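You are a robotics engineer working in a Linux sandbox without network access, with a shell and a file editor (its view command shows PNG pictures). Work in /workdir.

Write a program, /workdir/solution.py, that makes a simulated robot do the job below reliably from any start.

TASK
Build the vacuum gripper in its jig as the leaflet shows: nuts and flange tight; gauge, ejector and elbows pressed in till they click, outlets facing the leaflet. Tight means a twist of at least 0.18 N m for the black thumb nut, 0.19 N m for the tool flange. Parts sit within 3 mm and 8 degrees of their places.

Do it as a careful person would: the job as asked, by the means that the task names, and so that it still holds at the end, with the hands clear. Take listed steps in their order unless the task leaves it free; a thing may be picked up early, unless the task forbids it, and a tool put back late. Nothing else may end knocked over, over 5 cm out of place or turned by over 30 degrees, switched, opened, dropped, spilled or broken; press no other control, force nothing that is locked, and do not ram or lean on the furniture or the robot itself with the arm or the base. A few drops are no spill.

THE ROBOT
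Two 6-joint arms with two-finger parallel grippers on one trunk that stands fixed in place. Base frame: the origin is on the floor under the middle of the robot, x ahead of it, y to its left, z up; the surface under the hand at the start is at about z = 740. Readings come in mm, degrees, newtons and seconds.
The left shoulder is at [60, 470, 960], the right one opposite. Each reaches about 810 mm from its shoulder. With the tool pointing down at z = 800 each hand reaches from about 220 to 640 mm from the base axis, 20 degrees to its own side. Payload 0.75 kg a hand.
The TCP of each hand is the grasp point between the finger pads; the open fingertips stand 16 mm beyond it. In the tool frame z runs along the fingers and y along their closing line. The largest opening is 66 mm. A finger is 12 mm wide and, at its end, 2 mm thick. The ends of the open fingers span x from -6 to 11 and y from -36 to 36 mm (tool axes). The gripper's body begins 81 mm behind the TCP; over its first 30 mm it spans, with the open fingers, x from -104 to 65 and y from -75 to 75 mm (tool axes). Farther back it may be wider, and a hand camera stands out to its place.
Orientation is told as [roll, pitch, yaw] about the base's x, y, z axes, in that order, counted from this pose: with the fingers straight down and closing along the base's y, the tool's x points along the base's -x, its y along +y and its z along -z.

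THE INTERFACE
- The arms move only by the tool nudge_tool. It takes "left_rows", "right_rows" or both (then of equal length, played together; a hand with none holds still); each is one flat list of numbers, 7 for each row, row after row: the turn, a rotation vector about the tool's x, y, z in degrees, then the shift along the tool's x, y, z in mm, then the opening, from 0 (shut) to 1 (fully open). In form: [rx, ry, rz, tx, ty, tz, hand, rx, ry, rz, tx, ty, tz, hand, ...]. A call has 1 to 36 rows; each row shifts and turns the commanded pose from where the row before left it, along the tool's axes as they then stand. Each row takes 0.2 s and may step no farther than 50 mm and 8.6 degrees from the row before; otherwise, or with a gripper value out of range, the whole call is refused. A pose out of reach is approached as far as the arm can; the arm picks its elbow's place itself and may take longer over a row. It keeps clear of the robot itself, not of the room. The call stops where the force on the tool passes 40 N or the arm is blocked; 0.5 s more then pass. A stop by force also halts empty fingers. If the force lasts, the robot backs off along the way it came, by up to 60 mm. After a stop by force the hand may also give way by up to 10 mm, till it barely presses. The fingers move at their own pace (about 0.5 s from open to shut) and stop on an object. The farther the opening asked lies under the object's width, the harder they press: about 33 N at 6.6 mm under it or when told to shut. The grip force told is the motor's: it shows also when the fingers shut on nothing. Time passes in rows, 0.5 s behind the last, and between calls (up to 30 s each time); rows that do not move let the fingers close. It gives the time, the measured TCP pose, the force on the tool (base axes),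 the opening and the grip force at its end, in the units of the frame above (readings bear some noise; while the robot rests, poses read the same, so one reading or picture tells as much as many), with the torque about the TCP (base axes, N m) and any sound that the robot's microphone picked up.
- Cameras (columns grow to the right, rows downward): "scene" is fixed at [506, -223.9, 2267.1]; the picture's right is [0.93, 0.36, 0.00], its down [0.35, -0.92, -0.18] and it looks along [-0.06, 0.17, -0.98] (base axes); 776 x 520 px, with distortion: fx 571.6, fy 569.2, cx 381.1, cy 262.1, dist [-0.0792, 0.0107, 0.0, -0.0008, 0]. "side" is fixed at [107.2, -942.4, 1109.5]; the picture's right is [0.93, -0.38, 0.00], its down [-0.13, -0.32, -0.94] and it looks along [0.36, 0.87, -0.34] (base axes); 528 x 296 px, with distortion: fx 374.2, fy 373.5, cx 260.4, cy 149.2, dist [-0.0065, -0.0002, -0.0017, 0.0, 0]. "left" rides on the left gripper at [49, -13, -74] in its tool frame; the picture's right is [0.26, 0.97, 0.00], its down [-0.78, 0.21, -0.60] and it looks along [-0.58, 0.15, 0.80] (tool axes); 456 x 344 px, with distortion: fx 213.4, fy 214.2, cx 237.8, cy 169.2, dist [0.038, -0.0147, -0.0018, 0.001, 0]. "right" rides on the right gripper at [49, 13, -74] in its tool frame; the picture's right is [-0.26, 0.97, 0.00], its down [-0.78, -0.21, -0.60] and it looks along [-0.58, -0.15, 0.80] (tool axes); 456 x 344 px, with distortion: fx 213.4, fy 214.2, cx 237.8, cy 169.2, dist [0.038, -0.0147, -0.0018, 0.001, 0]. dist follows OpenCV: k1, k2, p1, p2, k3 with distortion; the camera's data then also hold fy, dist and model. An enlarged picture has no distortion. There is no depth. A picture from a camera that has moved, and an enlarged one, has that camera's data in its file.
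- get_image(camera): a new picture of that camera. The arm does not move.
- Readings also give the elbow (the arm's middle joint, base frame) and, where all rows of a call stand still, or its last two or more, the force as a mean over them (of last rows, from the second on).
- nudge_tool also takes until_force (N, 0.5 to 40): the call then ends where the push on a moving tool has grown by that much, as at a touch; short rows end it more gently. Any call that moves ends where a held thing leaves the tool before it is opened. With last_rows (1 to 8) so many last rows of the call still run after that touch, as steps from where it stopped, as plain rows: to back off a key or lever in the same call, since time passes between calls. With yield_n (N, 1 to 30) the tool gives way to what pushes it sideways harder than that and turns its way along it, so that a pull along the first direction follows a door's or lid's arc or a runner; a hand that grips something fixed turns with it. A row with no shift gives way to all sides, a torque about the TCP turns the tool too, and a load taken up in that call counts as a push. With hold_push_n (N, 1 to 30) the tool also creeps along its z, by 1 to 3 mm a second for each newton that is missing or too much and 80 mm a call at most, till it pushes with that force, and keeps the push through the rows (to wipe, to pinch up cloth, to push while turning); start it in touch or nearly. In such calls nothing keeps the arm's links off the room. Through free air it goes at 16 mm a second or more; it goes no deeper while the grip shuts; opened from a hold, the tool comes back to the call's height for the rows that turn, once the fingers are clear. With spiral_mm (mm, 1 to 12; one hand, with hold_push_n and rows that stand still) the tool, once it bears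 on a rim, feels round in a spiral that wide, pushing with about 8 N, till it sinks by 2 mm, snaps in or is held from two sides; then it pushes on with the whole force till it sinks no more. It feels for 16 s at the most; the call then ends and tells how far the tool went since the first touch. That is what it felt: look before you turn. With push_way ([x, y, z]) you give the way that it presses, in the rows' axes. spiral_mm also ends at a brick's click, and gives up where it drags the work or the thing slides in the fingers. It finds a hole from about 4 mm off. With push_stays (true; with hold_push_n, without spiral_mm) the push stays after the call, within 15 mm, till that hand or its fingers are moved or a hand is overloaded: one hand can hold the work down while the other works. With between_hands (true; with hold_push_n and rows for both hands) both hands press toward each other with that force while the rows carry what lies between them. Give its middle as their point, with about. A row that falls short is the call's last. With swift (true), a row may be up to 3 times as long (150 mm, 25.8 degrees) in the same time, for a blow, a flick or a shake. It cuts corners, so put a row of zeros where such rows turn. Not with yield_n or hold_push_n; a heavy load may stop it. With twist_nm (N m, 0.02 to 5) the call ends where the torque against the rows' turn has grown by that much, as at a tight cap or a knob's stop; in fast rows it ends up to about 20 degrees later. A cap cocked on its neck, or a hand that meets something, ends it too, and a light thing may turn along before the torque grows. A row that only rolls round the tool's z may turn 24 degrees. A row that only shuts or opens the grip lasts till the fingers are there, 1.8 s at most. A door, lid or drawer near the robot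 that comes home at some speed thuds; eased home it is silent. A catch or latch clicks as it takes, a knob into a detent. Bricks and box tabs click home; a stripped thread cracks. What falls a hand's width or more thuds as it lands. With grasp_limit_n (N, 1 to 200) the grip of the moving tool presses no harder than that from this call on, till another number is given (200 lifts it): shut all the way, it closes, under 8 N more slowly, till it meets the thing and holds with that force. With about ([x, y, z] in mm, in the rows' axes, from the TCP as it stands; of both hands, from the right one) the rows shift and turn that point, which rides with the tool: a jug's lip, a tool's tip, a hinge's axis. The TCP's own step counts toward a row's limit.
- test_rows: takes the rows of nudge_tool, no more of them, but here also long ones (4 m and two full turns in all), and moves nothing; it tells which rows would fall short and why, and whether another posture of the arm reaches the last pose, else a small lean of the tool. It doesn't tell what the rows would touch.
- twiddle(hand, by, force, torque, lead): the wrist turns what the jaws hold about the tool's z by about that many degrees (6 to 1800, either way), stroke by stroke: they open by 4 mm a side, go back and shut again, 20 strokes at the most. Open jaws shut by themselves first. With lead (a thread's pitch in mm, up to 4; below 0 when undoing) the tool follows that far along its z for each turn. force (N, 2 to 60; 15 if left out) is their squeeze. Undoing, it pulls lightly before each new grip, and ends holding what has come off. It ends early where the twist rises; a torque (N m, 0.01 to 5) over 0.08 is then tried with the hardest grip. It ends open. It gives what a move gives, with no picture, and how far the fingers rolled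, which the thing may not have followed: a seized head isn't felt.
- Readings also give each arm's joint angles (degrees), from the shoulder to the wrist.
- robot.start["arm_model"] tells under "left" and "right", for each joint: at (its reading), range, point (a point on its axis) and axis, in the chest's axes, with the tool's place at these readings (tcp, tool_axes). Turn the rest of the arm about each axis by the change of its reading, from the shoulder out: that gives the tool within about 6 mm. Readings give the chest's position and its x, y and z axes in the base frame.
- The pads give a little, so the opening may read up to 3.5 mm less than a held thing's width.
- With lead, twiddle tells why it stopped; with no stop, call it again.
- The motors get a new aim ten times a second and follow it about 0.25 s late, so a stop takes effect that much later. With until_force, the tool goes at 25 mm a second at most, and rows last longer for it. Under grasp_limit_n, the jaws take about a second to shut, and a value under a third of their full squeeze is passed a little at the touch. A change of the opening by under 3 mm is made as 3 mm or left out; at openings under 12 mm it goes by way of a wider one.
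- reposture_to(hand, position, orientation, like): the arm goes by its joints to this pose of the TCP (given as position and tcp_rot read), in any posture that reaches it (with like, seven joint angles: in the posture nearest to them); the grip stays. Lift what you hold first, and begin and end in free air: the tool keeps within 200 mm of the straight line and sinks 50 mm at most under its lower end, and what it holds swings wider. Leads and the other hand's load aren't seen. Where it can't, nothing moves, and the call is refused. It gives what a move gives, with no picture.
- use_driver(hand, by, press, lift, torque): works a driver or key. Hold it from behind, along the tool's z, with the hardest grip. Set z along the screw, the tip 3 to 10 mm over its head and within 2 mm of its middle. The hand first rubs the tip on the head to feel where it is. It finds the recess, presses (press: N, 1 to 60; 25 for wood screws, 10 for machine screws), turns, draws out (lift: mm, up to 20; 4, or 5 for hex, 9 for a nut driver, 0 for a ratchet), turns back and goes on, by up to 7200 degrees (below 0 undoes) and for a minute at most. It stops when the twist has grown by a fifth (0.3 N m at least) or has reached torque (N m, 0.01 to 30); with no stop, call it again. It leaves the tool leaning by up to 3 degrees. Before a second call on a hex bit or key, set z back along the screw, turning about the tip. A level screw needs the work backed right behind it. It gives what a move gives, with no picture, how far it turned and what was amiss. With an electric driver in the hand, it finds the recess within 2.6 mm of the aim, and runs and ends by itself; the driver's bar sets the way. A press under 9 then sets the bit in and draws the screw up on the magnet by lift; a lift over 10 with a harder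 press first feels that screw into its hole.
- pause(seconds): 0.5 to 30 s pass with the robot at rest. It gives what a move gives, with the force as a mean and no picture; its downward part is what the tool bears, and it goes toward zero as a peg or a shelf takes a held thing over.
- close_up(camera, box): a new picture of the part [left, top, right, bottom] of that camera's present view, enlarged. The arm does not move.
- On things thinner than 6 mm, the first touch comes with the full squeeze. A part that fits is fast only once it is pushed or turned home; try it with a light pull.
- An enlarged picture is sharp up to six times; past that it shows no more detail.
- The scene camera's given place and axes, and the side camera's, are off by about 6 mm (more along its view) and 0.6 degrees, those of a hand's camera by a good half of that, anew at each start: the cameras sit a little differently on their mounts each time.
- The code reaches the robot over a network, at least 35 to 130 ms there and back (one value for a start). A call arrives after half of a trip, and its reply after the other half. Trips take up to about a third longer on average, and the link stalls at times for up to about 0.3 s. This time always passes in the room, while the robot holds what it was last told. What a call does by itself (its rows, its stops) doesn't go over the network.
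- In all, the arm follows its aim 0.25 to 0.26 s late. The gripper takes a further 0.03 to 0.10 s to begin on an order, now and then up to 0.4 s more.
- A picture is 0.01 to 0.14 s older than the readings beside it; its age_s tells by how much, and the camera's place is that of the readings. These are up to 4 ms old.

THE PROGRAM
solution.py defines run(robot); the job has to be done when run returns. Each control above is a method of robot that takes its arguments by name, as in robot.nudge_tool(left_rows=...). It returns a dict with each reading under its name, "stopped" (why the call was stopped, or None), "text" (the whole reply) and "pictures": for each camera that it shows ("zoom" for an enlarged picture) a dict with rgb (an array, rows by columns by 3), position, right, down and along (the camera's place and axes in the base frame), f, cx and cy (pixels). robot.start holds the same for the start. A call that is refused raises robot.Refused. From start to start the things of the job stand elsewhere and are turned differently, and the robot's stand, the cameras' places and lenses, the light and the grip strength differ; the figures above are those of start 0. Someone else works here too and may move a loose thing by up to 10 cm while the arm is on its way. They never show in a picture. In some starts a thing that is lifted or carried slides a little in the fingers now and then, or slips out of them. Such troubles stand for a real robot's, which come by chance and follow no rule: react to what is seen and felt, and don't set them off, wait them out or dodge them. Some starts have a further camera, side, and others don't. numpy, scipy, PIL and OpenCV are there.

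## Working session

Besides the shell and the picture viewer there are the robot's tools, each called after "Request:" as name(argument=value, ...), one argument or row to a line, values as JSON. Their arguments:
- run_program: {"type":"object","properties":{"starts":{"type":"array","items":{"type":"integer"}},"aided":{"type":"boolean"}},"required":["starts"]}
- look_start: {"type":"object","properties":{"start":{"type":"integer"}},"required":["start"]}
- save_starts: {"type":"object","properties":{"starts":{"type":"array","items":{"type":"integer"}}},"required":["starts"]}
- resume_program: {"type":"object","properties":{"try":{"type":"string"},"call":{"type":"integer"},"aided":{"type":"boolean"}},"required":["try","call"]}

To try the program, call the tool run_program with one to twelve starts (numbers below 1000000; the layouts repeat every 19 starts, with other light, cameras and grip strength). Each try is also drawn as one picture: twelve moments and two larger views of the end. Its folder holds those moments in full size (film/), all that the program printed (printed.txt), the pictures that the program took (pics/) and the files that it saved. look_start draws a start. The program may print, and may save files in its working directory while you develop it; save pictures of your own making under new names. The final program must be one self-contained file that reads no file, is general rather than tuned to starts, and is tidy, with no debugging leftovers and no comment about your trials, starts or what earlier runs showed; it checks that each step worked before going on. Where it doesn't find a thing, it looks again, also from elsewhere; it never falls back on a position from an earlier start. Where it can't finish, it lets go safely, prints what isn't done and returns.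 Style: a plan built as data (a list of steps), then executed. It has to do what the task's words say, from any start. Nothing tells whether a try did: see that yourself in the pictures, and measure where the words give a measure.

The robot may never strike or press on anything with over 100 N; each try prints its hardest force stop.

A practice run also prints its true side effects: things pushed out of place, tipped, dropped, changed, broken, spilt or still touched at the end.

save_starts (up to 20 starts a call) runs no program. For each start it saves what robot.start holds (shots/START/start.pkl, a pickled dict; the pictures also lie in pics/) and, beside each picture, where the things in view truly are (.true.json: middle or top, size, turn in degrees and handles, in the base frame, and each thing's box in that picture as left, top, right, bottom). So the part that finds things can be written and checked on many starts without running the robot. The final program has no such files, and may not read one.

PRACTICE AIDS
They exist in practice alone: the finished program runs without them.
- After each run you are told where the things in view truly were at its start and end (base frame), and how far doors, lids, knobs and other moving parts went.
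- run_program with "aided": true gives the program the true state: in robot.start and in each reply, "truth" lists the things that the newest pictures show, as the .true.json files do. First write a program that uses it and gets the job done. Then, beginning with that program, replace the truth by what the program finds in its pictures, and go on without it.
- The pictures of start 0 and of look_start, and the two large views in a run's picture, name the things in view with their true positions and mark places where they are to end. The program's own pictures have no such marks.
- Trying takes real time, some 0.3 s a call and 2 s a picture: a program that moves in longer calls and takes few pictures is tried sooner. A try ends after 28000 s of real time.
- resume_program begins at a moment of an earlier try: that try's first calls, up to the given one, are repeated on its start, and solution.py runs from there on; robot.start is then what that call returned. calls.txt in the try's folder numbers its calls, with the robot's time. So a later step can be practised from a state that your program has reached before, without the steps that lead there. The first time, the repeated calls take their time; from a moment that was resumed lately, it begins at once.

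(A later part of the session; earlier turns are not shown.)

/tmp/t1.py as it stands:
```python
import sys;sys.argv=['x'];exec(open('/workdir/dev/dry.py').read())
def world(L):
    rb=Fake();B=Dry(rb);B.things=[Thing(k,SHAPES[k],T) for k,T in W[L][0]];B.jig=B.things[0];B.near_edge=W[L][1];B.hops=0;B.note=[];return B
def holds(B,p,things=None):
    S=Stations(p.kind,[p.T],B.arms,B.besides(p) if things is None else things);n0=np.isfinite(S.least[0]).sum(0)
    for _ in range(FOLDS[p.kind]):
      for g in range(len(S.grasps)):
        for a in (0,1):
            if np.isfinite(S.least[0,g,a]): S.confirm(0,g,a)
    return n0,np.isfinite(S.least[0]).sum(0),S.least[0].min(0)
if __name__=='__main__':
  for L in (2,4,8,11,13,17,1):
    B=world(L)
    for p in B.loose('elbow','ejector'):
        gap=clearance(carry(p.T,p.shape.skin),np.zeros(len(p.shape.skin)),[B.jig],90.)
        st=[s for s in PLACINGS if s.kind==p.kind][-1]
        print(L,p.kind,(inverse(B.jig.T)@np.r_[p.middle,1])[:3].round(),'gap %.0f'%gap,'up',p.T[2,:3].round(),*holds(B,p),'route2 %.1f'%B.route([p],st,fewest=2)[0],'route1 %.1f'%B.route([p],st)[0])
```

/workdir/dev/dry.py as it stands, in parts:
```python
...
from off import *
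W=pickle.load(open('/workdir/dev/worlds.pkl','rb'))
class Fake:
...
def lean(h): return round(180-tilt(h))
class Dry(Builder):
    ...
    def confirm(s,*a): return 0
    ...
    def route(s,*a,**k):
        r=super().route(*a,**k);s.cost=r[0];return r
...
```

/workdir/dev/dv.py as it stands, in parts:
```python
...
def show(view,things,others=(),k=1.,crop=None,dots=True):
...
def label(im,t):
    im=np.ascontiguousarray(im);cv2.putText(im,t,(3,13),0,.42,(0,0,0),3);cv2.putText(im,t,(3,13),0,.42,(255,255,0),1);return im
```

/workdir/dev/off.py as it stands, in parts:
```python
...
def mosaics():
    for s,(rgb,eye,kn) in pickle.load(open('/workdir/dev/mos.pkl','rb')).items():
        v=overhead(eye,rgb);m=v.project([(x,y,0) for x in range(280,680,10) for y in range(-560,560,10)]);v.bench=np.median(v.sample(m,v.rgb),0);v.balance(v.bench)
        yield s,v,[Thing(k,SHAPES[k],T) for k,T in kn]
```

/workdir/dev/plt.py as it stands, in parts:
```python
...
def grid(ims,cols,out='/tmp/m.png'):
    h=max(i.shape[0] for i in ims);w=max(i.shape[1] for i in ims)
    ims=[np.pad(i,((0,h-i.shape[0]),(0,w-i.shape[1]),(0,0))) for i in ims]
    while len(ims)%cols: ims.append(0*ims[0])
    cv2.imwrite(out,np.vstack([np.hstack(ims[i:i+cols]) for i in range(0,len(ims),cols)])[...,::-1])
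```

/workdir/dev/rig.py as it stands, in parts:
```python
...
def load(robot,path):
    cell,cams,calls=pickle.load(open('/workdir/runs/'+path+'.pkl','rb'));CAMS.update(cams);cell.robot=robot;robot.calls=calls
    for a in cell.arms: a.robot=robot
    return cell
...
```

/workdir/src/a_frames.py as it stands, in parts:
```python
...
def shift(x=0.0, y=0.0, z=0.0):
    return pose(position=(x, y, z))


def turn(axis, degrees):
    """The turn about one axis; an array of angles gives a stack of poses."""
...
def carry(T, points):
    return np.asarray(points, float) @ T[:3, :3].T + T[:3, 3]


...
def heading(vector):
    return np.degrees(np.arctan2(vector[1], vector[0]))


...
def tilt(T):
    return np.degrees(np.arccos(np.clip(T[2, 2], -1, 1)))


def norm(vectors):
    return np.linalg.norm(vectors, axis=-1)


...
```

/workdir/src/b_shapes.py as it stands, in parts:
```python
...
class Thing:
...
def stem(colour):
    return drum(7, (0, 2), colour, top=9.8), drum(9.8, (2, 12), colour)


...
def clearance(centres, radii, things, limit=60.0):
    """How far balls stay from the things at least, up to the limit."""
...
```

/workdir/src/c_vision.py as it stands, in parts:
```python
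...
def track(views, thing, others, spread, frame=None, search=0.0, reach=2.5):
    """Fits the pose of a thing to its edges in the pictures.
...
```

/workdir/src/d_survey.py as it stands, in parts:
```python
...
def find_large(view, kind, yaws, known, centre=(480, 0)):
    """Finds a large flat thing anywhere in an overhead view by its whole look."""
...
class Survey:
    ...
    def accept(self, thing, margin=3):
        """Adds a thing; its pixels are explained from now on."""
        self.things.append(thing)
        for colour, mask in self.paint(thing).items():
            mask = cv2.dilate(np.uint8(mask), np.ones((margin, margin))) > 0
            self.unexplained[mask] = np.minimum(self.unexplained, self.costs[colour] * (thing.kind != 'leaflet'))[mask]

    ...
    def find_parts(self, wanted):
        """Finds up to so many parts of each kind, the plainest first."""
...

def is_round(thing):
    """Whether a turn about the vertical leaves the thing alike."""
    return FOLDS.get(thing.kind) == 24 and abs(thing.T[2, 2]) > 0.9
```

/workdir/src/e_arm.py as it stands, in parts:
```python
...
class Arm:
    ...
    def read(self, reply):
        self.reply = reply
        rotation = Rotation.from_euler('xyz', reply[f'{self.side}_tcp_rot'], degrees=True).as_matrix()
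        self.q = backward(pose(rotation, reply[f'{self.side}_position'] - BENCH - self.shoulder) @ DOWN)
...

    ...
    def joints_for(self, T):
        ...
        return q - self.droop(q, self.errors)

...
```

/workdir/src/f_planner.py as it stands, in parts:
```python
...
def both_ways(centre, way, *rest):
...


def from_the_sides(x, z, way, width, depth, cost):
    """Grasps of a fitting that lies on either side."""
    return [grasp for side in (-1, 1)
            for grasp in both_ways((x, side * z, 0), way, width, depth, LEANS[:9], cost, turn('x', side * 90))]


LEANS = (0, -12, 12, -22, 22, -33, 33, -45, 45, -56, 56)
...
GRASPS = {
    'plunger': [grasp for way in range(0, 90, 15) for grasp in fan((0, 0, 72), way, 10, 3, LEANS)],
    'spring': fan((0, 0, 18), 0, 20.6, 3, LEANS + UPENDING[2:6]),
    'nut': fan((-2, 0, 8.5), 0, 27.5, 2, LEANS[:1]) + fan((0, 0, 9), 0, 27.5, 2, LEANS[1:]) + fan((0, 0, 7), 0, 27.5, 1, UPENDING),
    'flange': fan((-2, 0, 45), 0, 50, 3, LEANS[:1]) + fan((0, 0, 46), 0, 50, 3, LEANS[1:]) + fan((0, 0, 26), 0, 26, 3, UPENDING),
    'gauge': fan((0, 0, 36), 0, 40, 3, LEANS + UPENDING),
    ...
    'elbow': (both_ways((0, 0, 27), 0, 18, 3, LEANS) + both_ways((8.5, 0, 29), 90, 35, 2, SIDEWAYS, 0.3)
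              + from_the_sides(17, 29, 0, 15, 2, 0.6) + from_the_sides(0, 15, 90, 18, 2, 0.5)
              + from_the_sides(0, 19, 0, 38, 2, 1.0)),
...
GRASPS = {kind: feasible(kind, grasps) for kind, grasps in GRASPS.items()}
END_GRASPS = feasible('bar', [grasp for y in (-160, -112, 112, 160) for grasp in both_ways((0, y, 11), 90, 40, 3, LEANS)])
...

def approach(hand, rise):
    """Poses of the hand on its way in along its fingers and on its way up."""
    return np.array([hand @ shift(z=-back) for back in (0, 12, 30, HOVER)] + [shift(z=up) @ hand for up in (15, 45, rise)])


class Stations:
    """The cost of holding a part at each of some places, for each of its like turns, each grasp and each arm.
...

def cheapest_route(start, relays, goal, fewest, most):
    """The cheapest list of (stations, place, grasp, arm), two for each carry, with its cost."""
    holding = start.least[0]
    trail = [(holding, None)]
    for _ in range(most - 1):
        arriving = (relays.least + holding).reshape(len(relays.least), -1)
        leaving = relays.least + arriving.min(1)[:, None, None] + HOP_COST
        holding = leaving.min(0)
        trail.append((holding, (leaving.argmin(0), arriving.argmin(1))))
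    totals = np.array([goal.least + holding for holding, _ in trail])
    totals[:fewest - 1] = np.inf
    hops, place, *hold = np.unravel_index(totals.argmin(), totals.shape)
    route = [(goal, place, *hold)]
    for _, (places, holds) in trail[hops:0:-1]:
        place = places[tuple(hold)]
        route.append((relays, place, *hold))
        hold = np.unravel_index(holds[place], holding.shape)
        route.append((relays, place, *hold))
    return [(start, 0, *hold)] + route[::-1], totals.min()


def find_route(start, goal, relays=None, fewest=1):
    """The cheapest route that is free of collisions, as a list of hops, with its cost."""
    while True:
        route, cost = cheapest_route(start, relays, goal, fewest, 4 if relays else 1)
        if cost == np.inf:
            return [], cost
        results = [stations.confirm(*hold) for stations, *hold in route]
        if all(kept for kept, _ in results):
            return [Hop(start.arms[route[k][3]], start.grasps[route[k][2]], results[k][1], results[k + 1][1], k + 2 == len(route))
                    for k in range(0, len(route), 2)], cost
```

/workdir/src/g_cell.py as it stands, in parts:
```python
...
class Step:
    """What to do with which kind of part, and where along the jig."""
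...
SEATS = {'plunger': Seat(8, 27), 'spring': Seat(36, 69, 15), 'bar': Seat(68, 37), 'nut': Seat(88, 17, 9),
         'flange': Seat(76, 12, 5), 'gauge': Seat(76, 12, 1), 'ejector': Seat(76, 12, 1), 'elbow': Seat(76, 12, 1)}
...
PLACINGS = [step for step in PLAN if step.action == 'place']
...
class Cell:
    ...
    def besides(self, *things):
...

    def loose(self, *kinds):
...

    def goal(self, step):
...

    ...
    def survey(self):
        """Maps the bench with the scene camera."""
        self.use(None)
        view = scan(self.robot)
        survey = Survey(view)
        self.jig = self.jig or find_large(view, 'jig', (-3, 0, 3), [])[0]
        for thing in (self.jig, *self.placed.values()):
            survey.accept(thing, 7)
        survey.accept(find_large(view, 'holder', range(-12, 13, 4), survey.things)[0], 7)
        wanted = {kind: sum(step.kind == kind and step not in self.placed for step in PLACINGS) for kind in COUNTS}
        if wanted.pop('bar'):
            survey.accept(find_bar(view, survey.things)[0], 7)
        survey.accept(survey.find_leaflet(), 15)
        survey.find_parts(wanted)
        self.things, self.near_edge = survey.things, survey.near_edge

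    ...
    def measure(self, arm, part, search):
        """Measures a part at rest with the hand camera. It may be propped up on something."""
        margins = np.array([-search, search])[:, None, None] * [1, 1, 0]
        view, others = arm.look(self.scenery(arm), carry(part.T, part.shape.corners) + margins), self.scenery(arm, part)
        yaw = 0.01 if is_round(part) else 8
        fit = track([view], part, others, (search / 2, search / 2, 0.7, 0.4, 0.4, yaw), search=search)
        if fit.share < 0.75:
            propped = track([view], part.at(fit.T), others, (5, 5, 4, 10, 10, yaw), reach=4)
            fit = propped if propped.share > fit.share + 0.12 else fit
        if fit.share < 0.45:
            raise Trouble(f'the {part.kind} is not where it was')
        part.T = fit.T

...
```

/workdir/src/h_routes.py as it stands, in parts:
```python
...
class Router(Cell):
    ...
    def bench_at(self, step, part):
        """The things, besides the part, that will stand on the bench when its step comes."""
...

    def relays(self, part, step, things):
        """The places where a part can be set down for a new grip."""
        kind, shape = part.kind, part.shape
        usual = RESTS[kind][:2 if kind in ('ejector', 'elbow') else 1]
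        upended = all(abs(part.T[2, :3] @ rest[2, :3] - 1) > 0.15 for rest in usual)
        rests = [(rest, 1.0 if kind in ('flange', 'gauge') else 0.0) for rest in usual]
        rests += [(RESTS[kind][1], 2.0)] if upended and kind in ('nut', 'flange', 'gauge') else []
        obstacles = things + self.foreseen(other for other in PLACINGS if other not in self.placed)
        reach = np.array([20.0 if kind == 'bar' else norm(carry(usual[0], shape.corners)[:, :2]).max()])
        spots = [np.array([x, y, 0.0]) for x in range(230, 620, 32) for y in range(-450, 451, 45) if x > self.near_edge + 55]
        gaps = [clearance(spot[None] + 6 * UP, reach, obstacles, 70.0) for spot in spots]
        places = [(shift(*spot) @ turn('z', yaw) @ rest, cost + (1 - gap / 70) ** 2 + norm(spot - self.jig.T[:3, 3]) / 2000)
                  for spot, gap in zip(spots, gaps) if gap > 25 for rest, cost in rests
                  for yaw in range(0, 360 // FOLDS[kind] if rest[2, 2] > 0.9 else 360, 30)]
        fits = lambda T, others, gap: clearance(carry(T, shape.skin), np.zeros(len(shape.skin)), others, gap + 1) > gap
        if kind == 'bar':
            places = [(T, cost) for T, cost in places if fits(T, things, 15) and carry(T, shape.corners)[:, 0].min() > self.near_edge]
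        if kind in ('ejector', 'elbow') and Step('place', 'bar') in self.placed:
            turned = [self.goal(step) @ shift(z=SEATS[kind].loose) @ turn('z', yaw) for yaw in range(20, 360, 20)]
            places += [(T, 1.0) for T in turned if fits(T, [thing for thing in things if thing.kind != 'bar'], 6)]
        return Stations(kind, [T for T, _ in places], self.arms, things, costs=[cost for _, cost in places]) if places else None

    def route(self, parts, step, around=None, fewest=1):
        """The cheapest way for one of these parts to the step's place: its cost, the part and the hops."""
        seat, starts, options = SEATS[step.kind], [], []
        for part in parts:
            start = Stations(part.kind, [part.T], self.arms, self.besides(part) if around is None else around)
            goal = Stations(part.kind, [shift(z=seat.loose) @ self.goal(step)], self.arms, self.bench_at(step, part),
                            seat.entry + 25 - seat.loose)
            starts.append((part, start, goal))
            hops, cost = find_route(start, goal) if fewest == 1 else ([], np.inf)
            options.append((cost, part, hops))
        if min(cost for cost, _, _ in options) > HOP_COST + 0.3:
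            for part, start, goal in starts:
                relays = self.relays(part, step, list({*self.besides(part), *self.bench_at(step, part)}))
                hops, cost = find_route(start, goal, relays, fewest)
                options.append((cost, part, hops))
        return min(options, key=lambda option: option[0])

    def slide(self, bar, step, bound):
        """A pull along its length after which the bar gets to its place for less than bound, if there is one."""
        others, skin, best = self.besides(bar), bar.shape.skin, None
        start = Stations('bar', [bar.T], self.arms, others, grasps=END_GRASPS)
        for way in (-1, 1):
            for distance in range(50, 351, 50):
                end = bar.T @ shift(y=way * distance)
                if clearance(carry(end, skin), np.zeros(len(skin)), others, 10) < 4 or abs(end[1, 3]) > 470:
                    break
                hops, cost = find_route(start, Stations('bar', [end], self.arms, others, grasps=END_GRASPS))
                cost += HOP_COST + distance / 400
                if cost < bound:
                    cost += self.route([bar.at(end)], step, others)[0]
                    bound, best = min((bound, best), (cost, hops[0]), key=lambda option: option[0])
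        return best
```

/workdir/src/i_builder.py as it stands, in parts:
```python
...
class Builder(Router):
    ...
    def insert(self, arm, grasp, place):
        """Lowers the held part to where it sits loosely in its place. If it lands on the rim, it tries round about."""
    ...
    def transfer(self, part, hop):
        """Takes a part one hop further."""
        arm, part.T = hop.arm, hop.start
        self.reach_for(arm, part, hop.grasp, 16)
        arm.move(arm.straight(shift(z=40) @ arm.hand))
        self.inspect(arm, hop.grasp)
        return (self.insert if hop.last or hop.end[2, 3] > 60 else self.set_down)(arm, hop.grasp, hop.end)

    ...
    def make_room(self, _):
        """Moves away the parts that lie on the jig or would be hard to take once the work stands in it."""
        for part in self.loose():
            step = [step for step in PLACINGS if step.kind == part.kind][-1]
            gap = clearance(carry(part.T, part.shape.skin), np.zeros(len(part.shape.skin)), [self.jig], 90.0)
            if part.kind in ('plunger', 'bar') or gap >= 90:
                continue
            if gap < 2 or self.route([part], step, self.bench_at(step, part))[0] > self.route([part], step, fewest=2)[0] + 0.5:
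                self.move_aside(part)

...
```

View /tmp/lay.png

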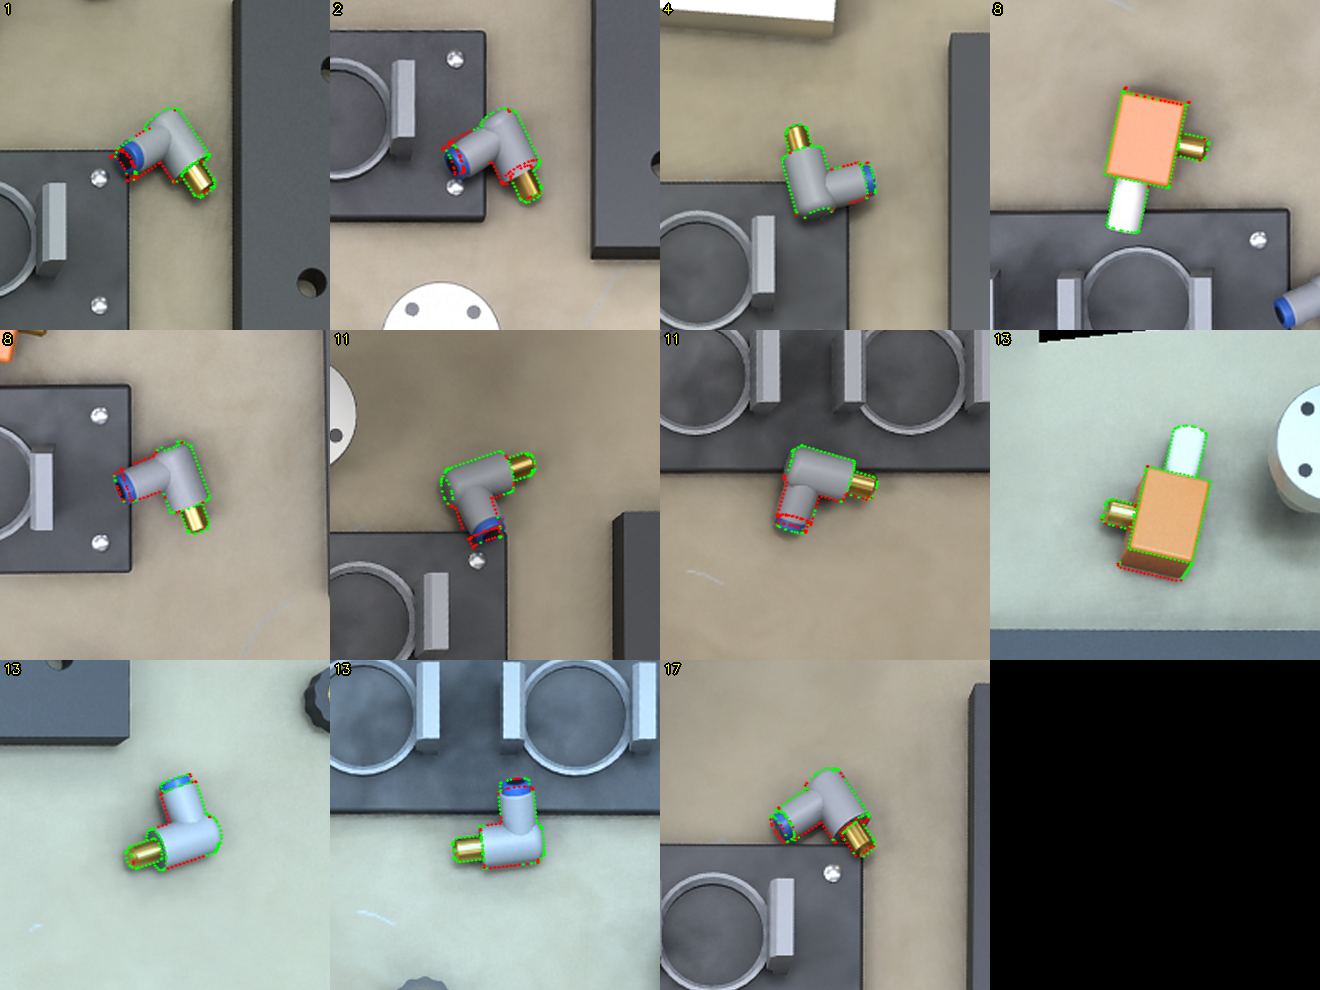

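```bash
cd /workdir; python3 - <<'E'
p='src/d_survey.py';s=open(p).read()
s=s.replace('''def is_round(thing):''','''def bedded(part, plates):
    """The part as it comes to rest, tipped if need be, on the bench and on these flat things."""
    dots = np.vstack([np.linspace(a, b, int(norm(b - a) / 2.5) + 2) for a, b in part.shape.edge_ends])
    tips = np.array(list(itertools.product(range(-40, 41, 4), repeat=2)))
    centre = carry(part.T, part.shape.skin.mean(0))
    poses = shift(*centre) @ turn('x', tips[:, 0]) @ turn('y', tips[:, 1]) @ shift(*-centre) @ part.T
    points = np.array([carry(T, dots) for T in poses])
    lifts = -points[..., 2]
    for plate in plates:
        *half, height = plate.shape.solids[0].corners.max(0)
        lifts = np.where((abs(carry(inverse(plate.T), points)[..., :2]) < half).all(-1), height - points[..., 2], lifts)
    best = (lifts.max(1) + 0.02 * norm(tips)).argmin()
    return shift(z=lifts[best].max()) @ poses[best]


def gap_between(thing, others, limit):
    points = carry(thing.T, thing.shape.skin)
    return clearance(points, np.zeros(len(points)), others, limit)


def is_round(thing):''')
open(p,'w').write(s)

p='src/g_cell.py';s=open(p).read()
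s=s.replace('''        survey.accept(find_large(view, 'holder', range(-12, 13, 4), survey.things)[0], 7)
''','''        holder = find_large(view, 'holder', range(-12, 13, 4), survey.things)[0]
        survey.accept(holder, 7)
''')
s=s.replace('''        survey.find_parts(wanted)
''','''        for part in survey.find_parts(wanted):
            for _ in range(2 if gap_between(part, [self.jig, holder], 1.0) < -0.5 else 0):
                part.T = bedded(part, [self.jig, holder])
                part.T = track([view], part, [thing for thing in survey.things if thing is not part], (2, 2, 0.01, 2, 2, 5)).T
''')
s=s.replace('''        yaw = 0.01 if is_round(part) else 8
        fit = track([view], part, others, (search / 2, search / 2, 0.7, 0.4, 0.4, yaw), search=search)
''','''        yaw, tip = 0.01 if is_round(part) else 8, 0.4 if tilt(part.T) < 3 else 3
        fit = track([view], part, others, (search / 2, search / 2, 0.7, tip, tip, yaw), search=search)
''')
open(p,'w').write(s)

p='src/f_planner.py';s=open(p).read()
s=s.replace('''def from_the_sides(x, z, way, width, depth, cost):
    """Grasps of a fitting that lies on either side."""
    return [grasp for side in (-1, 1)
            for grasp in both_ways((x, side * z, 0), way, width, depth, LEANS[:9], cost, turn('x', side * 90))]
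''','''def from_the_sides(x, z, way, width, depth, cost, rolls=(0,)):
    """Grasps of a fitting that lies on either side, maybe rolled about its stem."""
    return [grasp for side in (-1, 1) for roll in rolls
            for grasp in both_ways((x, side * z, 0), way, width, depth, LEANS[:9], cost, turn('z', roll) @ turn('x', side * 90))]
''')
s=s.replace("from_the_sides(0, 15, 90, 18, 2, 0.5)","from_the_sides(0, 15, 90, 18, 2, 0.5, (0, -20, 20))")
s=s.replace('''def cheapest_route(start, relays, goal, fewest, most):
    """The cheapest list of (stations, place, grasp, arm), two for each carry, with its cost."""
    holding = start.least[0]
    trail = [(holding, None)]
    for _ in range(most - 1):
        arriving = (relays.least + holding).reshape(len(relays.least), -1)
''','''def cheapest_route(start, goal, relays, aside):
    """The cheapest list of (stations, place, grasp, arm), two for each carry, with its cost."""
    holding = start.least[0]
    trail = [(holding, None)]
    for hop in range(3 if relays else 0):
        arriving = (relays.least + holding).reshape(len(relays.least), -1)
        arriving[on_the_bar(relays.poses[:, 0]) & aside & (hop == 0)] = np.inf
''')
s=s.replace("totals[:fewest - 1] = np.inf","totals[:int(aside)] = np.inf")
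s=s.replace('''def find_route(start, goal, relays=None, fewest=1):
    """The cheapest route that is free of collisions, as a list of hops, with its cost."""''','''def find_route(start, goal, relays=None, aside=False):
    """The cheapest route that is free of collisions, as a list of hops, with its cost. If aside, it first goes to the bench."""''')
s=s.replace("cheapest_route(start, relays, goal, fewest, 4 if relays else 1)","cheapest_route(start, goal, relays, aside)")
s=s.replace('''def approach(hand''','''def on_the_bar(T):
    return T[..., 2, 3] > 60


def approach(hand''')
open(p,'w').write(s)

p='src/h_routes.py';s=open(p).read()
s=s.replace('''        fits = lambda T, others, gap: clearance(carry(T, shape.skin), np.zeros(len(shape.skin)), others, gap + 1) > gap
        if kind == 'bar':
            places = [(T, cost) for T, cost in places if fits(T, things, 15) and carry(T, shape.corners)[:, 0].min() > self.near_edge]
        if kind in ('ejector', 'elbow') and Step('place', 'bar') in self.placed:
            turned = [self.goal(step) @ shift(z=SEATS[kind].loose) @ turn('z', yaw) for yaw in range(20, 360, 20)]
            places += [(T, 1.0) for T in turned if fits(T, [thing for thing in things if thing.kind != 'bar'], 6)]
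''','''        if kind == 'bar':
            places = [(T, cost) for T, cost in places
                      if gap_between(part.at(T), things, 16) > 15 and carry(T, shape.corners)[:, 0].min() > self.near_edge]
        if kind in ('ejector', 'elbow'):
            ports = [self.goal(later) @ shift(z=SEATS[kind].loose) @ turn('z', yaw)
                     for later in PLACINGS[PLACINGS.index(step):] for yaw in range(0, 360, 20)]
            places += [(T, 1.0) for T in ports if gap_between(part.at(T), [thing for thing in things if thing.kind != 'bar'], 7) > 6]
''')
s=s.replace("around=None, fewest=1","around=None, aside=False").replace("find_route(start, goal) if fewest == 1 else ([], np.inf)","find_route(start, goal, aside=aside)").replace("relays, fewest)","relays, aside)")
s=s.replace("others, skin, best = self.besides(bar), bar.shape.skin, None","others, best = self.besides(bar), None").replace("clearance(carry(end, skin), np.zeros(len(skin)), others, 10) < 4","gap_between(bar.at(end), others, 10) < 4")
open(p,'w').write(s)

p='src/i_builder.py';s=open(p).read()
s=s.replace("fewest=2","aside=True").replace("hop.end[2, 3] > 60","on_the_bar(hop.end)")
s=s.replace("clearance(carry(part.T, part.shape.skin), np.zeros(len(part.shape.skin)), [self.jig], 90.0)","gap_between(part, [self.jig], 90.0)")
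open(p,'w').write(s)
E
cat > dev/bed.py <<'E'
import sys;sys.path.insert(0,'/workdir/dev')
from off import *
W=pickle.load(open('dev/worlds.pkl','rb'));ims=[]
for s,v,kn in mosaics():
    th=[Thing(k,SHAPES[k],T) for k,T in W[s%19][0]];pl=[t for t in th if t.kind in('jig','holder')]
    for p in th:
        if p.kind in COUNTS and p.kind!='bar' and gap_between(p,pl,1.)<-.5:
            for _ in range(2):
                p.T=bedded(p,pl);f=track([v],p,[t for t in th if t is not p],(2,2,.01,2,2,5));p.T=f.T
            print(s%19,p.kind,p.T[2].round(2),'%.2f'%f.share,gap_between(p,pl,5.).round(1))
            ims.append(label(show(v,[p],th,crop=(p.middle,45,260)),str(s%19)))
    W[s%19]=[(t.kind,t.T) for t in th],W[s%19][1]
grid(ims,5,'/tmp/lay.png');pickle.dump(W,open('dev/worlds2.pkl','wb'))
E
python3 dev/bed.py; sed -i 's/worlds.pkl/worlds2.pkl/' dev/dry.py; sed -i 's/fewest=2/aside=True/' /tmp/t1.py; python3 /tmp/t1.py
```

```text
1 elbow [ 0.33  0.94 -0.01  9.2 ] 0.83 1.4
2 elbow [0.1  0.93 0.35 4.42] 0.84 0.7
4 elbow [-0.09  1.    0.01 16.75] 0.81 0.1
8 ejector [ 0.09  1.    0.03 11.24] 0.95 0.0
8 elbow [0.31 0.95 0.04 8.3 ] 0.84 1.1
11 elbow [0.32 0.95 0.01 8.7 ] 0.80 1.1
11 elbow [-0.42  0.91  0.07 14.95] 0.69 0.7
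13 elbow [0.49 0.87 0.02 8.63] 0.80 1.9
2 ejector [ 155. -455.   10.] gap 90 up [-0.  1. -0.] [ 0 25] [ 0 17] [inf 0.3] route2 10.5 route1 6.6
2 elbow [  46. -575.    9.] gap 90 up [-0.  1.  0.] [ 0 47] [ 0 43] [inf 0.3] route2 10.6 route1 10.6
2 elbow [ -21. -204.   12.] gap 1 up [0. 1. 0.] [ 2 44] [ 0 13] [ inf 1.41] route2 11.7 route1 11.6
4 ejector [-104. -382.   10.] gap 90 up [-0. -1. -0.] [ 0 27] [ 0 17] [ inf 0.38] route2 5.5 route1 5.5
4 elbow [ 130. -302.    9.] gap 90 up [-0.  1.  0.] [ 0 37] [ 0 17] [inf 0.6] route2 10.4 route1 10.4
4 elbow [  43. -190.   16.] gap 0 up [-0.  1.  0.] [ 0 41] [ 0 28] [ inf 1.28] route2 11.1 route1 11.1
8 ejector [  60. -144.   13.] gap 0 up [0. 1. 0.] [ 9 12] [4 5] [2.08 1.4 ] route2 12.6 route1 12.6
8 elbow [-126. -266.    9.] gap 66 up [-0.  1.  0.] [15 56] [ 7 37] [1.34 0.3 ] route2 10.1 route1 6.6
8 elbow [  -6. -215.   12.] gap 1 up [0. 1. 0.] [ 4 39] [ 2 31] [2.57 1.1 ] route2 11.1 route1 11.1
11 ejector [  95. -522.   10.] gap 90 up [-0.  1. -0.] [ 0 19] [ 0 18] [inf 0.3] route2 10.0 route1 6.4
11 elbow [  55. -195.   12.] gap 1 up [0. 1. 0.] [ 0 19] [ 0 15] [ inf 1.08] route2 11.8 route1 11.8
11 elbow [ -51. -100.   13.] gap 1 up [-0.  1.  0.] [15 40] [ 8 35] [1.78 0.99] route2 11.1 route1 11.2
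13 ejector [ 163. -333.   10.] gap 90 up [-0.  1. -0.] [0 4] [0 3] [ inf 0.45] route2 inf route1 inf
13 elbow [ -90. -459.    9.] gap 90 up [-0.  1. -0.] [ 0 45] [ 0 35] [inf 0.4] route2 10.6 route1 6.8
13 elbow [ -47. -101.   13.] gap 2 up [0. 1. 0.] [ 4 26] [ 0 20] [ inf 1.02] route2 12.0 route1 12.0
17 ejector [-133. -452.   10.] gap 90 up [ 0.  1. -0.] [0 6] [0 1] [inf 3.8] route2 14.0 route1 14.0
17 elbow [ 184. -421.    9.] gap 90 up [-0.  1. -0.] [ 0 55] [ 0 46] [inf 0.3] route2 10.0 route1 7.2
17 elbow [  47. -184.    9.] gap -0 up [-0.  1. -0.] [ 0 49] [ 0 12] [ inf 2.49] route2 13.8 route1 13.8
1 ejector [ -85. -275.   10.] gap 46 up [-0.  1.  0.] [ 0 24] [ 0 10] [ inf 0.37] route2 10.2 route1 10.3
1 elbow [-104. -401.    9.] gap 90 up [-0. -1. -0.] [ 0 53] [ 0 41] [ inf 0.49] route2 5.6 route1 5.6
1 elbow [  33. -215.   12.] gap 1 up [ 0.  1. -0.] [ 0 37] [ 0 22] [ inf 1.39] route2 11.4 route1 11.5
```

View /tmp/lay.png

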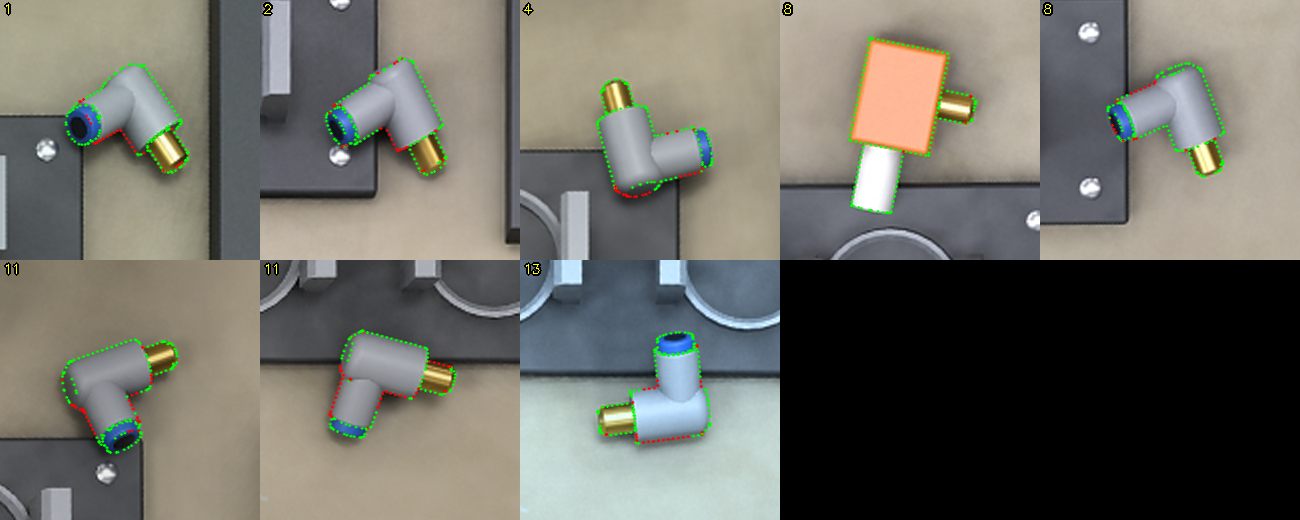

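```bash
cd /workdir; cat > /tmp/t3.py <<'E'
__name__='m';exec(open('/tmp/t1.py').read())
for L,st in ((10,Step('place','elbow',-177)),(0,Step('place','ejector',-90)),(13,Step('place','ejector',-90))):
    B=world(L);p=B.loose(st.kind)[0];th=B.bench_at(st,p);G=B.goal(st)
    S=Stations(st.kind,[G],B.arms,th,36)
    for g,gr in enumerate(S.grasps):
        h=G@gr.hand
        if abs(h[1,2])>.5 and h[2,2]<-.45 and abs(h[0,1])>.9 or L==13 and h[2,2]<-.9:
            c=S.least[0,g].copy();S.confirm(0,g,0)
            print(L,g,'z',h[:3,2].round(2),'x',h[:3,0].round(2),c.round(1),S.least[0,g].round(1),B.arms[1].joints_for(h).round())
E
python3 /tmp/t3.py
```

```text
10 22 z [ 0.    0.83 -0.56] x [-0.   -0.56 -0.83] [inf 2.7] [inf 2.7] [  19.   34.  112.   83.   52. -137.]
10 23 z [ 0.    0.74 -0.67] x [-0.   -0.67 -0.74] [inf 1.7] [inf 1.7] [  22.   31.  110.   73.   46. -125.]
10 24 z [ 0.    0.64 -0.77] x [-0.   -0.77 -0.64] [inf 1.1] [inf 1.1] [  25.   29.  107.   60.   42. -111.]
10 25 z [-0.   -0.53 -0.85] x [-0.   -0.85  0.53] [inf 0.6] [inf inf] [ 51.  52.  62. -19.  92. -35.]
10 26 z [-0.   -0.64 -0.77] x [-0.   -0.77  0.64] [inf  1.] [inf inf] [ 53.  57.  56. -23. 100. -34.]
10 27 z [-0.   -0.74 -0.67] x [-0.   -0.67  0.74] [1.4 inf] [inf inf] [ 54.  63.  49. -27. 108. -35.]
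10 28 z [-0.   -0.83 -0.56] x [-0.   -0.56  0.83] [1.2 inf] [inf inf] [ 55.  69.  42. -32. 116. -36.]
10 33 z [-0.   -0.83 -0.56] x [ 0.    0.56 -0.83] [2.8 inf] [inf inf] [ 55.  68.  43. -32. 116. 144.]
10 34 z [-0.   -0.74 -0.67] x [ 0.    0.67 -0.74] [2.5 3. ] [inf inf] [ 54.  62.  50. -27. 108. 145.]
10 35 z [-0.   -0.64 -0.77] x [ 0.    0.77 -0.64] [inf 1.4] [inf 1.4] [ 53.  56.  57. -23. 100. 146.]
10 36 z [ 0.    0.53 -0.85] x [0.   0.85 0.53] [inf 0.6] [inf 0.6] [ 28.  28. 105.  46.  41.  84.]
10 37 z [ 0.    0.64 -0.77] x [0.   0.77 0.64] [inf 0.7] [inf 0.7] [ 24.  29. 108.  61.  42.  68.]
10 38 z [ 0.    0.74 -0.67] x [0.   0.67 0.74] [inf 0.9] [inf 0.9] [ 21.  31. 110.  74.  46.  53.]
10 39 z [ 0.    0.83 -0.56] x [0.   0.56 0.83] [inf 1.1] [inf 1.1] [ 18.  34. 112.  83.  52.  42.]
0 40 z [-0.01  0.83 -0.56] x [ 0.01 -0.56 -0.83] [inf 2.6] [inf 2.7] [  34.   50.   79.   78.   45. -114.]
0 41 z [-0.01  0.74 -0.67] x [ 0.01 -0.67 -0.74] [inf 1.7] [inf 1.8] [ 36.  49.  76.  63.  43. -99.]
0 42 z [-0.01  0.64 -0.77] x [ 0.01 -0.77 -0.64] [inf 1.1] [inf 1.1] [ 38.  49.  71.  48.  44. -84.]
0 43 z [-0.01  0.53 -0.85] x [ 0.01 -0.85 -0.53] [inf 0.6] [inf 0.7] [ 40.  50.  65.  34.  48. -70.]
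0 44 z [ 0.01 -0.53 -0.85] x [ 0.01 -0.85  0.53] [0.6 inf] [1.7 inf] [ 55.  85. -90. -21. 121. -42.]
0 45 z [ 0.01 -0.64 -0.77] x [ 0.01 -0.77  0.64] [0.7 inf] [inf inf] [ 56.  86. -90. -27. 125. -44.]
0 46 z [ 0.01 -0.74 -0.67] x [ 0.01 -0.67  0.74] [0.9 inf] [inf inf] [ 57.  88. -90. -32. 130. -46.]
0 47 z [ 0.01 -0.83 -0.56] x [ 0.01 -0.56  0.83] [1.1 inf] [inf inf] [ 58.  90. -90. -39. 134. -49.]
0 54 z [ 0.01 -0.83 -0.56] x [-0.01  0.56 -0.83] [2.6 inf] [inf inf] [ 58.  90. -90. -39. 134. 130.]
0 55 z [ 0.01 -0.74 -0.67] x [-0.01  0.67 -0.74] [1.7 inf] [inf inf] [ 57.  88. -90. -33. 130. 133.]
0 56 z [ 0.01 -0.64 -0.77] x [-0.01  0.77 -0.64] [1.1 inf] [inf inf] [ 56.  86. -90. -27. 126. 136.]
0 57 z [ 0.01 -0.53 -0.85] x [-0.01  0.85 -0.53] [0.6 inf] [0.7 inf] [ 55.  84. -90. -21. 121. 137.]
0 58 z [-0.01  0.53 -0.85] x [-0.01  0.85  0.53] [inf 0.6] [inf 0.6] [ 39.  50.  67.  34.  48. 109.]
0 59 z [-0.01  0.64 -0.77] x [-0.01  0.77  0.64] [inf 0.7] [inf 0.7] [37. 49. 72. 48. 44. 95.]
0 60 z [-0.01  0.74 -0.67] x [-0.01  0.67  0.74] [inf 0.9] [inf 0.9] [35. 49. 76. 64. 43. 79.]
0 61 z [-0.01  0.83 -0.56] x [-0.01  0.56  0.83] [inf 1.1] [inf 1.1] [33. 51. 80. 79. 45. 65.]
13 0 z [-0. -0. -1.] x [-1.  0.  0.] [inf inf] [inf inf] [ 40.  81. -90.   0.  99.  40.]
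13 1 z [ 0.21 -0.   -0.98] x [-0.98  0.   -0.21] [inf 0.4] [inf 0.4] [43. 64. 34. -8. 73. 45.]
13 2 z [-0.21  0.   -0.98] x [-0.98  0.    0.21] [inf inf] [inf inf] [ 37.  82. -90.   8. 108.  39.]
13 3 z [ 0.37 -0.   -0.93] x [-0.93  0.   -0.37] [inf 0.1] [inf 0.2] [ 45.  58.  48. -18.  60.  53.]
13 4 z [-0.37  0.   -0.93] x [-0.93  0.    0.37] [inf inf] [inf inf] [ 35.  83. -90.  14. 114.  39.]
13 19 z [-0. -0. -1.] x [ 1. -0. -0.] [inf inf] [inf inf] [  40.   81.  -90.    0.   99. -140.]
13 20 z [-0.21  0.   -0.98] x [ 0.98 -0.   -0.21] [inf inf] [inf inf] [  38.   82.  -90.    8.  108. -140.]
13 21 z [ 0.21 -0.   -0.98] x [ 0.98 -0.    0.21] [inf 0.2] [inf 0.3] [  43.   63.   36.   -9.   72. -135.]
13 22 z [-0.37  0.   -0.93] x [ 0.93 -0.   -0.37] [inf inf] [inf inf] [  36.   83.  -90.   14.  114. -140.]
13 23 z [ 0.37 -0.   -0.93] x [ 0.93 -0.    0.37] [inf 0.1] [inf 0.2] [  46.   57.   50.  -18.   59. -127.]
13 40 z [ 0.    0.83 -0.56] x [-0.   -0.56 -0.83] [inf 2.6] [inf 2.7] [  24.   59.   62.   68.   54. -106.]
13 41 z [ 0.    0.74 -0.67] x [-0.   -0.67 -0.74] [inf 1.7] [inf 1.8] [ 26.  58.  59.  56.  53. -95.]
13 42 z [ 0.    0.64 -0.77] x [-0.   -0.77 -0.64] [inf 1.1] [inf 1.1] [ 28.  58.  55.  44.  55. -84.]
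13 43 z [ 0.    0.53 -0.85] x [-0.   -0.85 -0.53] [inf 0.6] [inf 0.7] [ 30.  59.  49.  32.  59. -73.]
13 44 z [-0.   -0.53 -0.85] x [-0.   -0.85  0.53] [inf inf] [inf inf] [ 47.  85. -90. -24. 118. -50.]
13 45 z [-0.   -0.64 -0.77] x [-0.   -0.77  0.64] [inf inf] [inf inf] [ 48.  86. -90. -30. 122. -51.]
13 46 z [-0.   -0.74 -0.67] x [-0.   -0.67  0.74] [inf inf] [inf inf] [ 49.  88. -90. -37. 126. -53.]
13 47 z [-0.   -0.83 -0.56] x [-0.   -0.56  0.83] [inf inf] [inf inf] [ 50.  90. -90. -43. 130. -56.]
13 54 z [-0.   -0.83 -0.56] x [ 0.    0.56 -0.83] [inf inf] [inf inf] [ 50.  90. -90. -44. 130. 123.]
13 55 z [-0.   -0.74 -0.67] x [ 0.    0.67 -0.74] [inf inf] [inf inf] [ 49.  88. -90. -37. 126. 126.]
13 56 z [-0.   -0.64 -0.77] x [ 0.    0.77 -0.64] [inf inf] [inf inf] [ 48.  86. -90. -30. 122. 128.]
13 57 z [-0.   -0.53 -0.85] x [ 0.    0.85 -0.53] [inf inf] [inf inf] [ 46.  85. -90. -24. 118. 130.]
13 58 z [ 0.    0.53 -0.85] x [0.   0.85 0.53] [inf 0.6] [inf 0.6] [ 30.  59.  50.  33.  58. 106.]
13 59 z [ 0.    0.64 -0.77] x [0.   0.77 0.64] [inf 0.7] [inf 0.7] [28. 58. 56. 44. 55. 95.]
13 60 z [ 0.    0.74 -0.67] x [0.   0.67 0.74] [inf 0.9] [inf 0.9] [26. 58. 60. 56. 53. 84.]
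13 61 z [ 0.    0.83 -0.56] x [0.   0.56 0.83] [inf 1.1] [inf 1.1] [24. 59. 63. 69. 54. 73.]
```

```bash
cd /workdir; sed -i 's/for hop in range(3 if relays else 0)/for hop in range(5 if relays else 0)/' src/f_planner.py; cat > /tmp/t3.py <<'E'
__name__='m';exec(open('/tmp/t1.py').read())
def desc(hops): return [(h.arm.side[0],GRASPS[k].index(h.grasp),lean(h.start@h.grasp.hand),lean(h.end@h.grasp.hand),h.end[:3,3].round(),round(heading(h.end[:,0]))) for h in hops]
B=world(13);st=Step('place','ejector',-90);k=st.kind;p=B.loose(k)[0]
c,_,h=B.route([p],st);print(c,desc(h))
p.T=shift(300,-300)@turn('z',-90)@RESTS[k][0];c,_,h=B.route([p],st);print(c,desc(h))
for yaw in (0,180):
  p.T=B.goal(PLACINGS[-1])@turn('z',yaw);c,_,h=B.route([p],st,B.bench_at(st,p));print(c,desc(h),holds(B,p,B.bench_at(st,p)))
B=world(11);st=Step('place','bar');k='bar';p=B.loose(k)[0]
for s in PLACINGS[:8]: q=B.loose(s.kind)[0];q.T=B.goal(s);B.placed[s]=q
for d in range(50,351,50):
    e=p.at(p.T@shift(y=d));o=B.besides(p);c,_,h=B.route([e],st,o)
    print(d,e.T[:2,3].round(),gap_between(e,o,20),find_route(Stations('bar',[p.T],B.arms,o,grasps=END_GRASPS),Stations('bar',[e.T],B.arms,o,grasps=END_GRASPS))[1],holds(B,e,o),c,desc(h))
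E
python3 /tmp/t3.py
```

```text
inf []
inf []
0.2884783480388039 [('r', 23, 22, 22, array([522., -82.,  77.]), 0)] (array([ 0, 20]), array([ 0, 20]), array([ inf, 0.06]))
5.0359465355714015 [('r', 20, 12, 12, array([ 522., -169.,   77.]), -60), ('r', 21, 12, 12, array([522., -82.,  77.]), 0)] (array([ 0, 20]), array([ 0, 20]), array([ inf, 0.06]))
50 [ 637. -191.] 20 2.724550764426442 (array([0, 0]), array([0, 0]), array([inf, inf])) inf []
100 [ 640. -241.] 20 2.9048576712599776 (array([0, 0]), array([0, 0]), array([inf, inf])) inf []
150 [ 642. -291.] 20 inf (array([0, 0]), array([0, 0]), array([inf, inf])) inf []
200 [ 645. -341.] 20 inf (array([0, 4]), array([0, 4]), array([ inf, 1.11])) inf []
250 [ 647. -391.] 20 inf (array([0, 6]), array([0, 6]), array([ inf, 0.74])) inf []
300 [ 650. -441.] 20 inf (array([0, 6]), array([0, 6]), array([ inf, 0.63])) 1.6989793897309575 [('r', 10, 12, 12, array([459.,  -2.,  68.]), 0)]
350 [ 652. -491.] 20 inf (array([0, 6]), array([0, 6]), array([ inf, 0.74])) 1.330907198775179 [('r', 3, 22, 22, array([459.,  -2.,  68.]), 0)]
```

```bash
cd /workdir; cat > /tmp/t3.py <<'E'
__name__='m';exec(open('/tmp/t1.py').read())
B=world(13);st=Step('place','ejector',-90);k=st.kind;p=B.loose(k)[0]
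R=B.relays(p,st,list({*B.besides(p),*B.bench_at(st,p)}))
for i in np.flatnonzero(on_the_bar(R.poses[:,0])):
    T=R.poses[i,0];a=R.least[i,44:58].min(0)
    for g in range(44,58): R.confirm(i,g,0)
    print(T[:3,3].round(),round(heading(T[:,0])),a,R.least[i,44:58].min(0))
b=~on_the_bar(R.poses[:,0]);print(b.sum(),R.least[b][:,44:58].min(0).T)
E
python3 /tmp/t3.py
```

```text
[522. -82.  77.] 0 [inf inf] [inf inf]
[522. -82.  77.] 20 [2.06  inf] [inf inf]
[522. -82.  77.] 40 [2.64  inf] [inf inf]
[522. -82.  77.] 140 [ inf 1.64] [ inf 1.89]
[522. -82.  77.] 160 [ inf 1.55] [ inf 1.56]
[522. -82.  77.] 180 [ inf 1.55] [ inf 1.56]
[522. -82.  77.] -160 [ inf 1.62] [ inf 1.63]
[522. -82.  77.] -140 [inf inf] [inf inf]
[522. -82.  77.] -40 [inf inf] [inf inf]
[522. -82.  77.] -20 [inf inf] [inf inf]
[523. 185.  77.] 0 [1.55  inf] [1.56  inf]
[523. 185.  77.] 20 [1.55  inf] [1.56  inf]
[523. 185.  77.] 40 [1.6 inf] [1.6 inf]
[523. 185.  77.] 60 [1.91  inf] [2.31  inf]
[523. 185.  77.] 80 [1.6 inf] [2.72  inf]
[523. 185.  77.] 100 [1.55  inf] [3.13  inf]
[523. 185.  77.] 120 [1.55  inf] [2.76  inf]
[523. 185.  77.] 140 [1.55  inf] [1.89  inf]
[523. 185.  77.] 160 [ 2. inf] [ 2. inf]
[523. 185.  77.] 180 [inf inf] [inf inf]
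[523. 185.  77.] -160 [inf inf] [inf inf]
[523. 185.  77.] -140 [inf inf] [inf inf]
[523. 185.  77.] -40 [inf inf] [inf inf]
[523. 185.  77.] -20 [1.55  inf] [1.56  inf]
[ 522. -169.   77.] 0 [inf inf] [inf inf]
[ 522. -169.   77.] 20 [inf inf] [inf inf]
[ 522. -169.   77.] 40 [ inf 1.64] [ inf 1.64]
[ 522. -169.   77.] 140 [ inf 1.71] [ inf 1.71]
[ 522. -169.   77.] 160 [ inf 1.55] [ inf 1.56]
[ 522. -169.   77.] 180 [ inf 1.55] [ inf 1.56]
[ 522. -169.   77.] -160 [ inf 1.55] [ inf 1.56]
[ 522. -169.   77.] -140 [ inf 1.86] [ inf 1.87]
[ 522. -169.   77.] -120 [inf inf] [inf inf]
[ 522. -169.   77.] -100 [inf inf] [inf inf]
[ 522. -169.   77.] -80 [inf inf] [inf inf]
[ 522. -169.   77.] -60 [inf inf] [inf inf]
[ 522. -169.   77.] -40 [inf inf] [inf inf]
[ 522. -169.   77.] -20 [inf inf] [inf inf]
120 [[3.4  2.44 1.65 1.1  0.78 0.68 1.92 1.18 0.68 0.78 0.96 1.11 1.3  1.51]
 [ inf  inf  inf  inf  inf  inf  inf  inf  inf  inf  inf  inf  inf  inf]]
```

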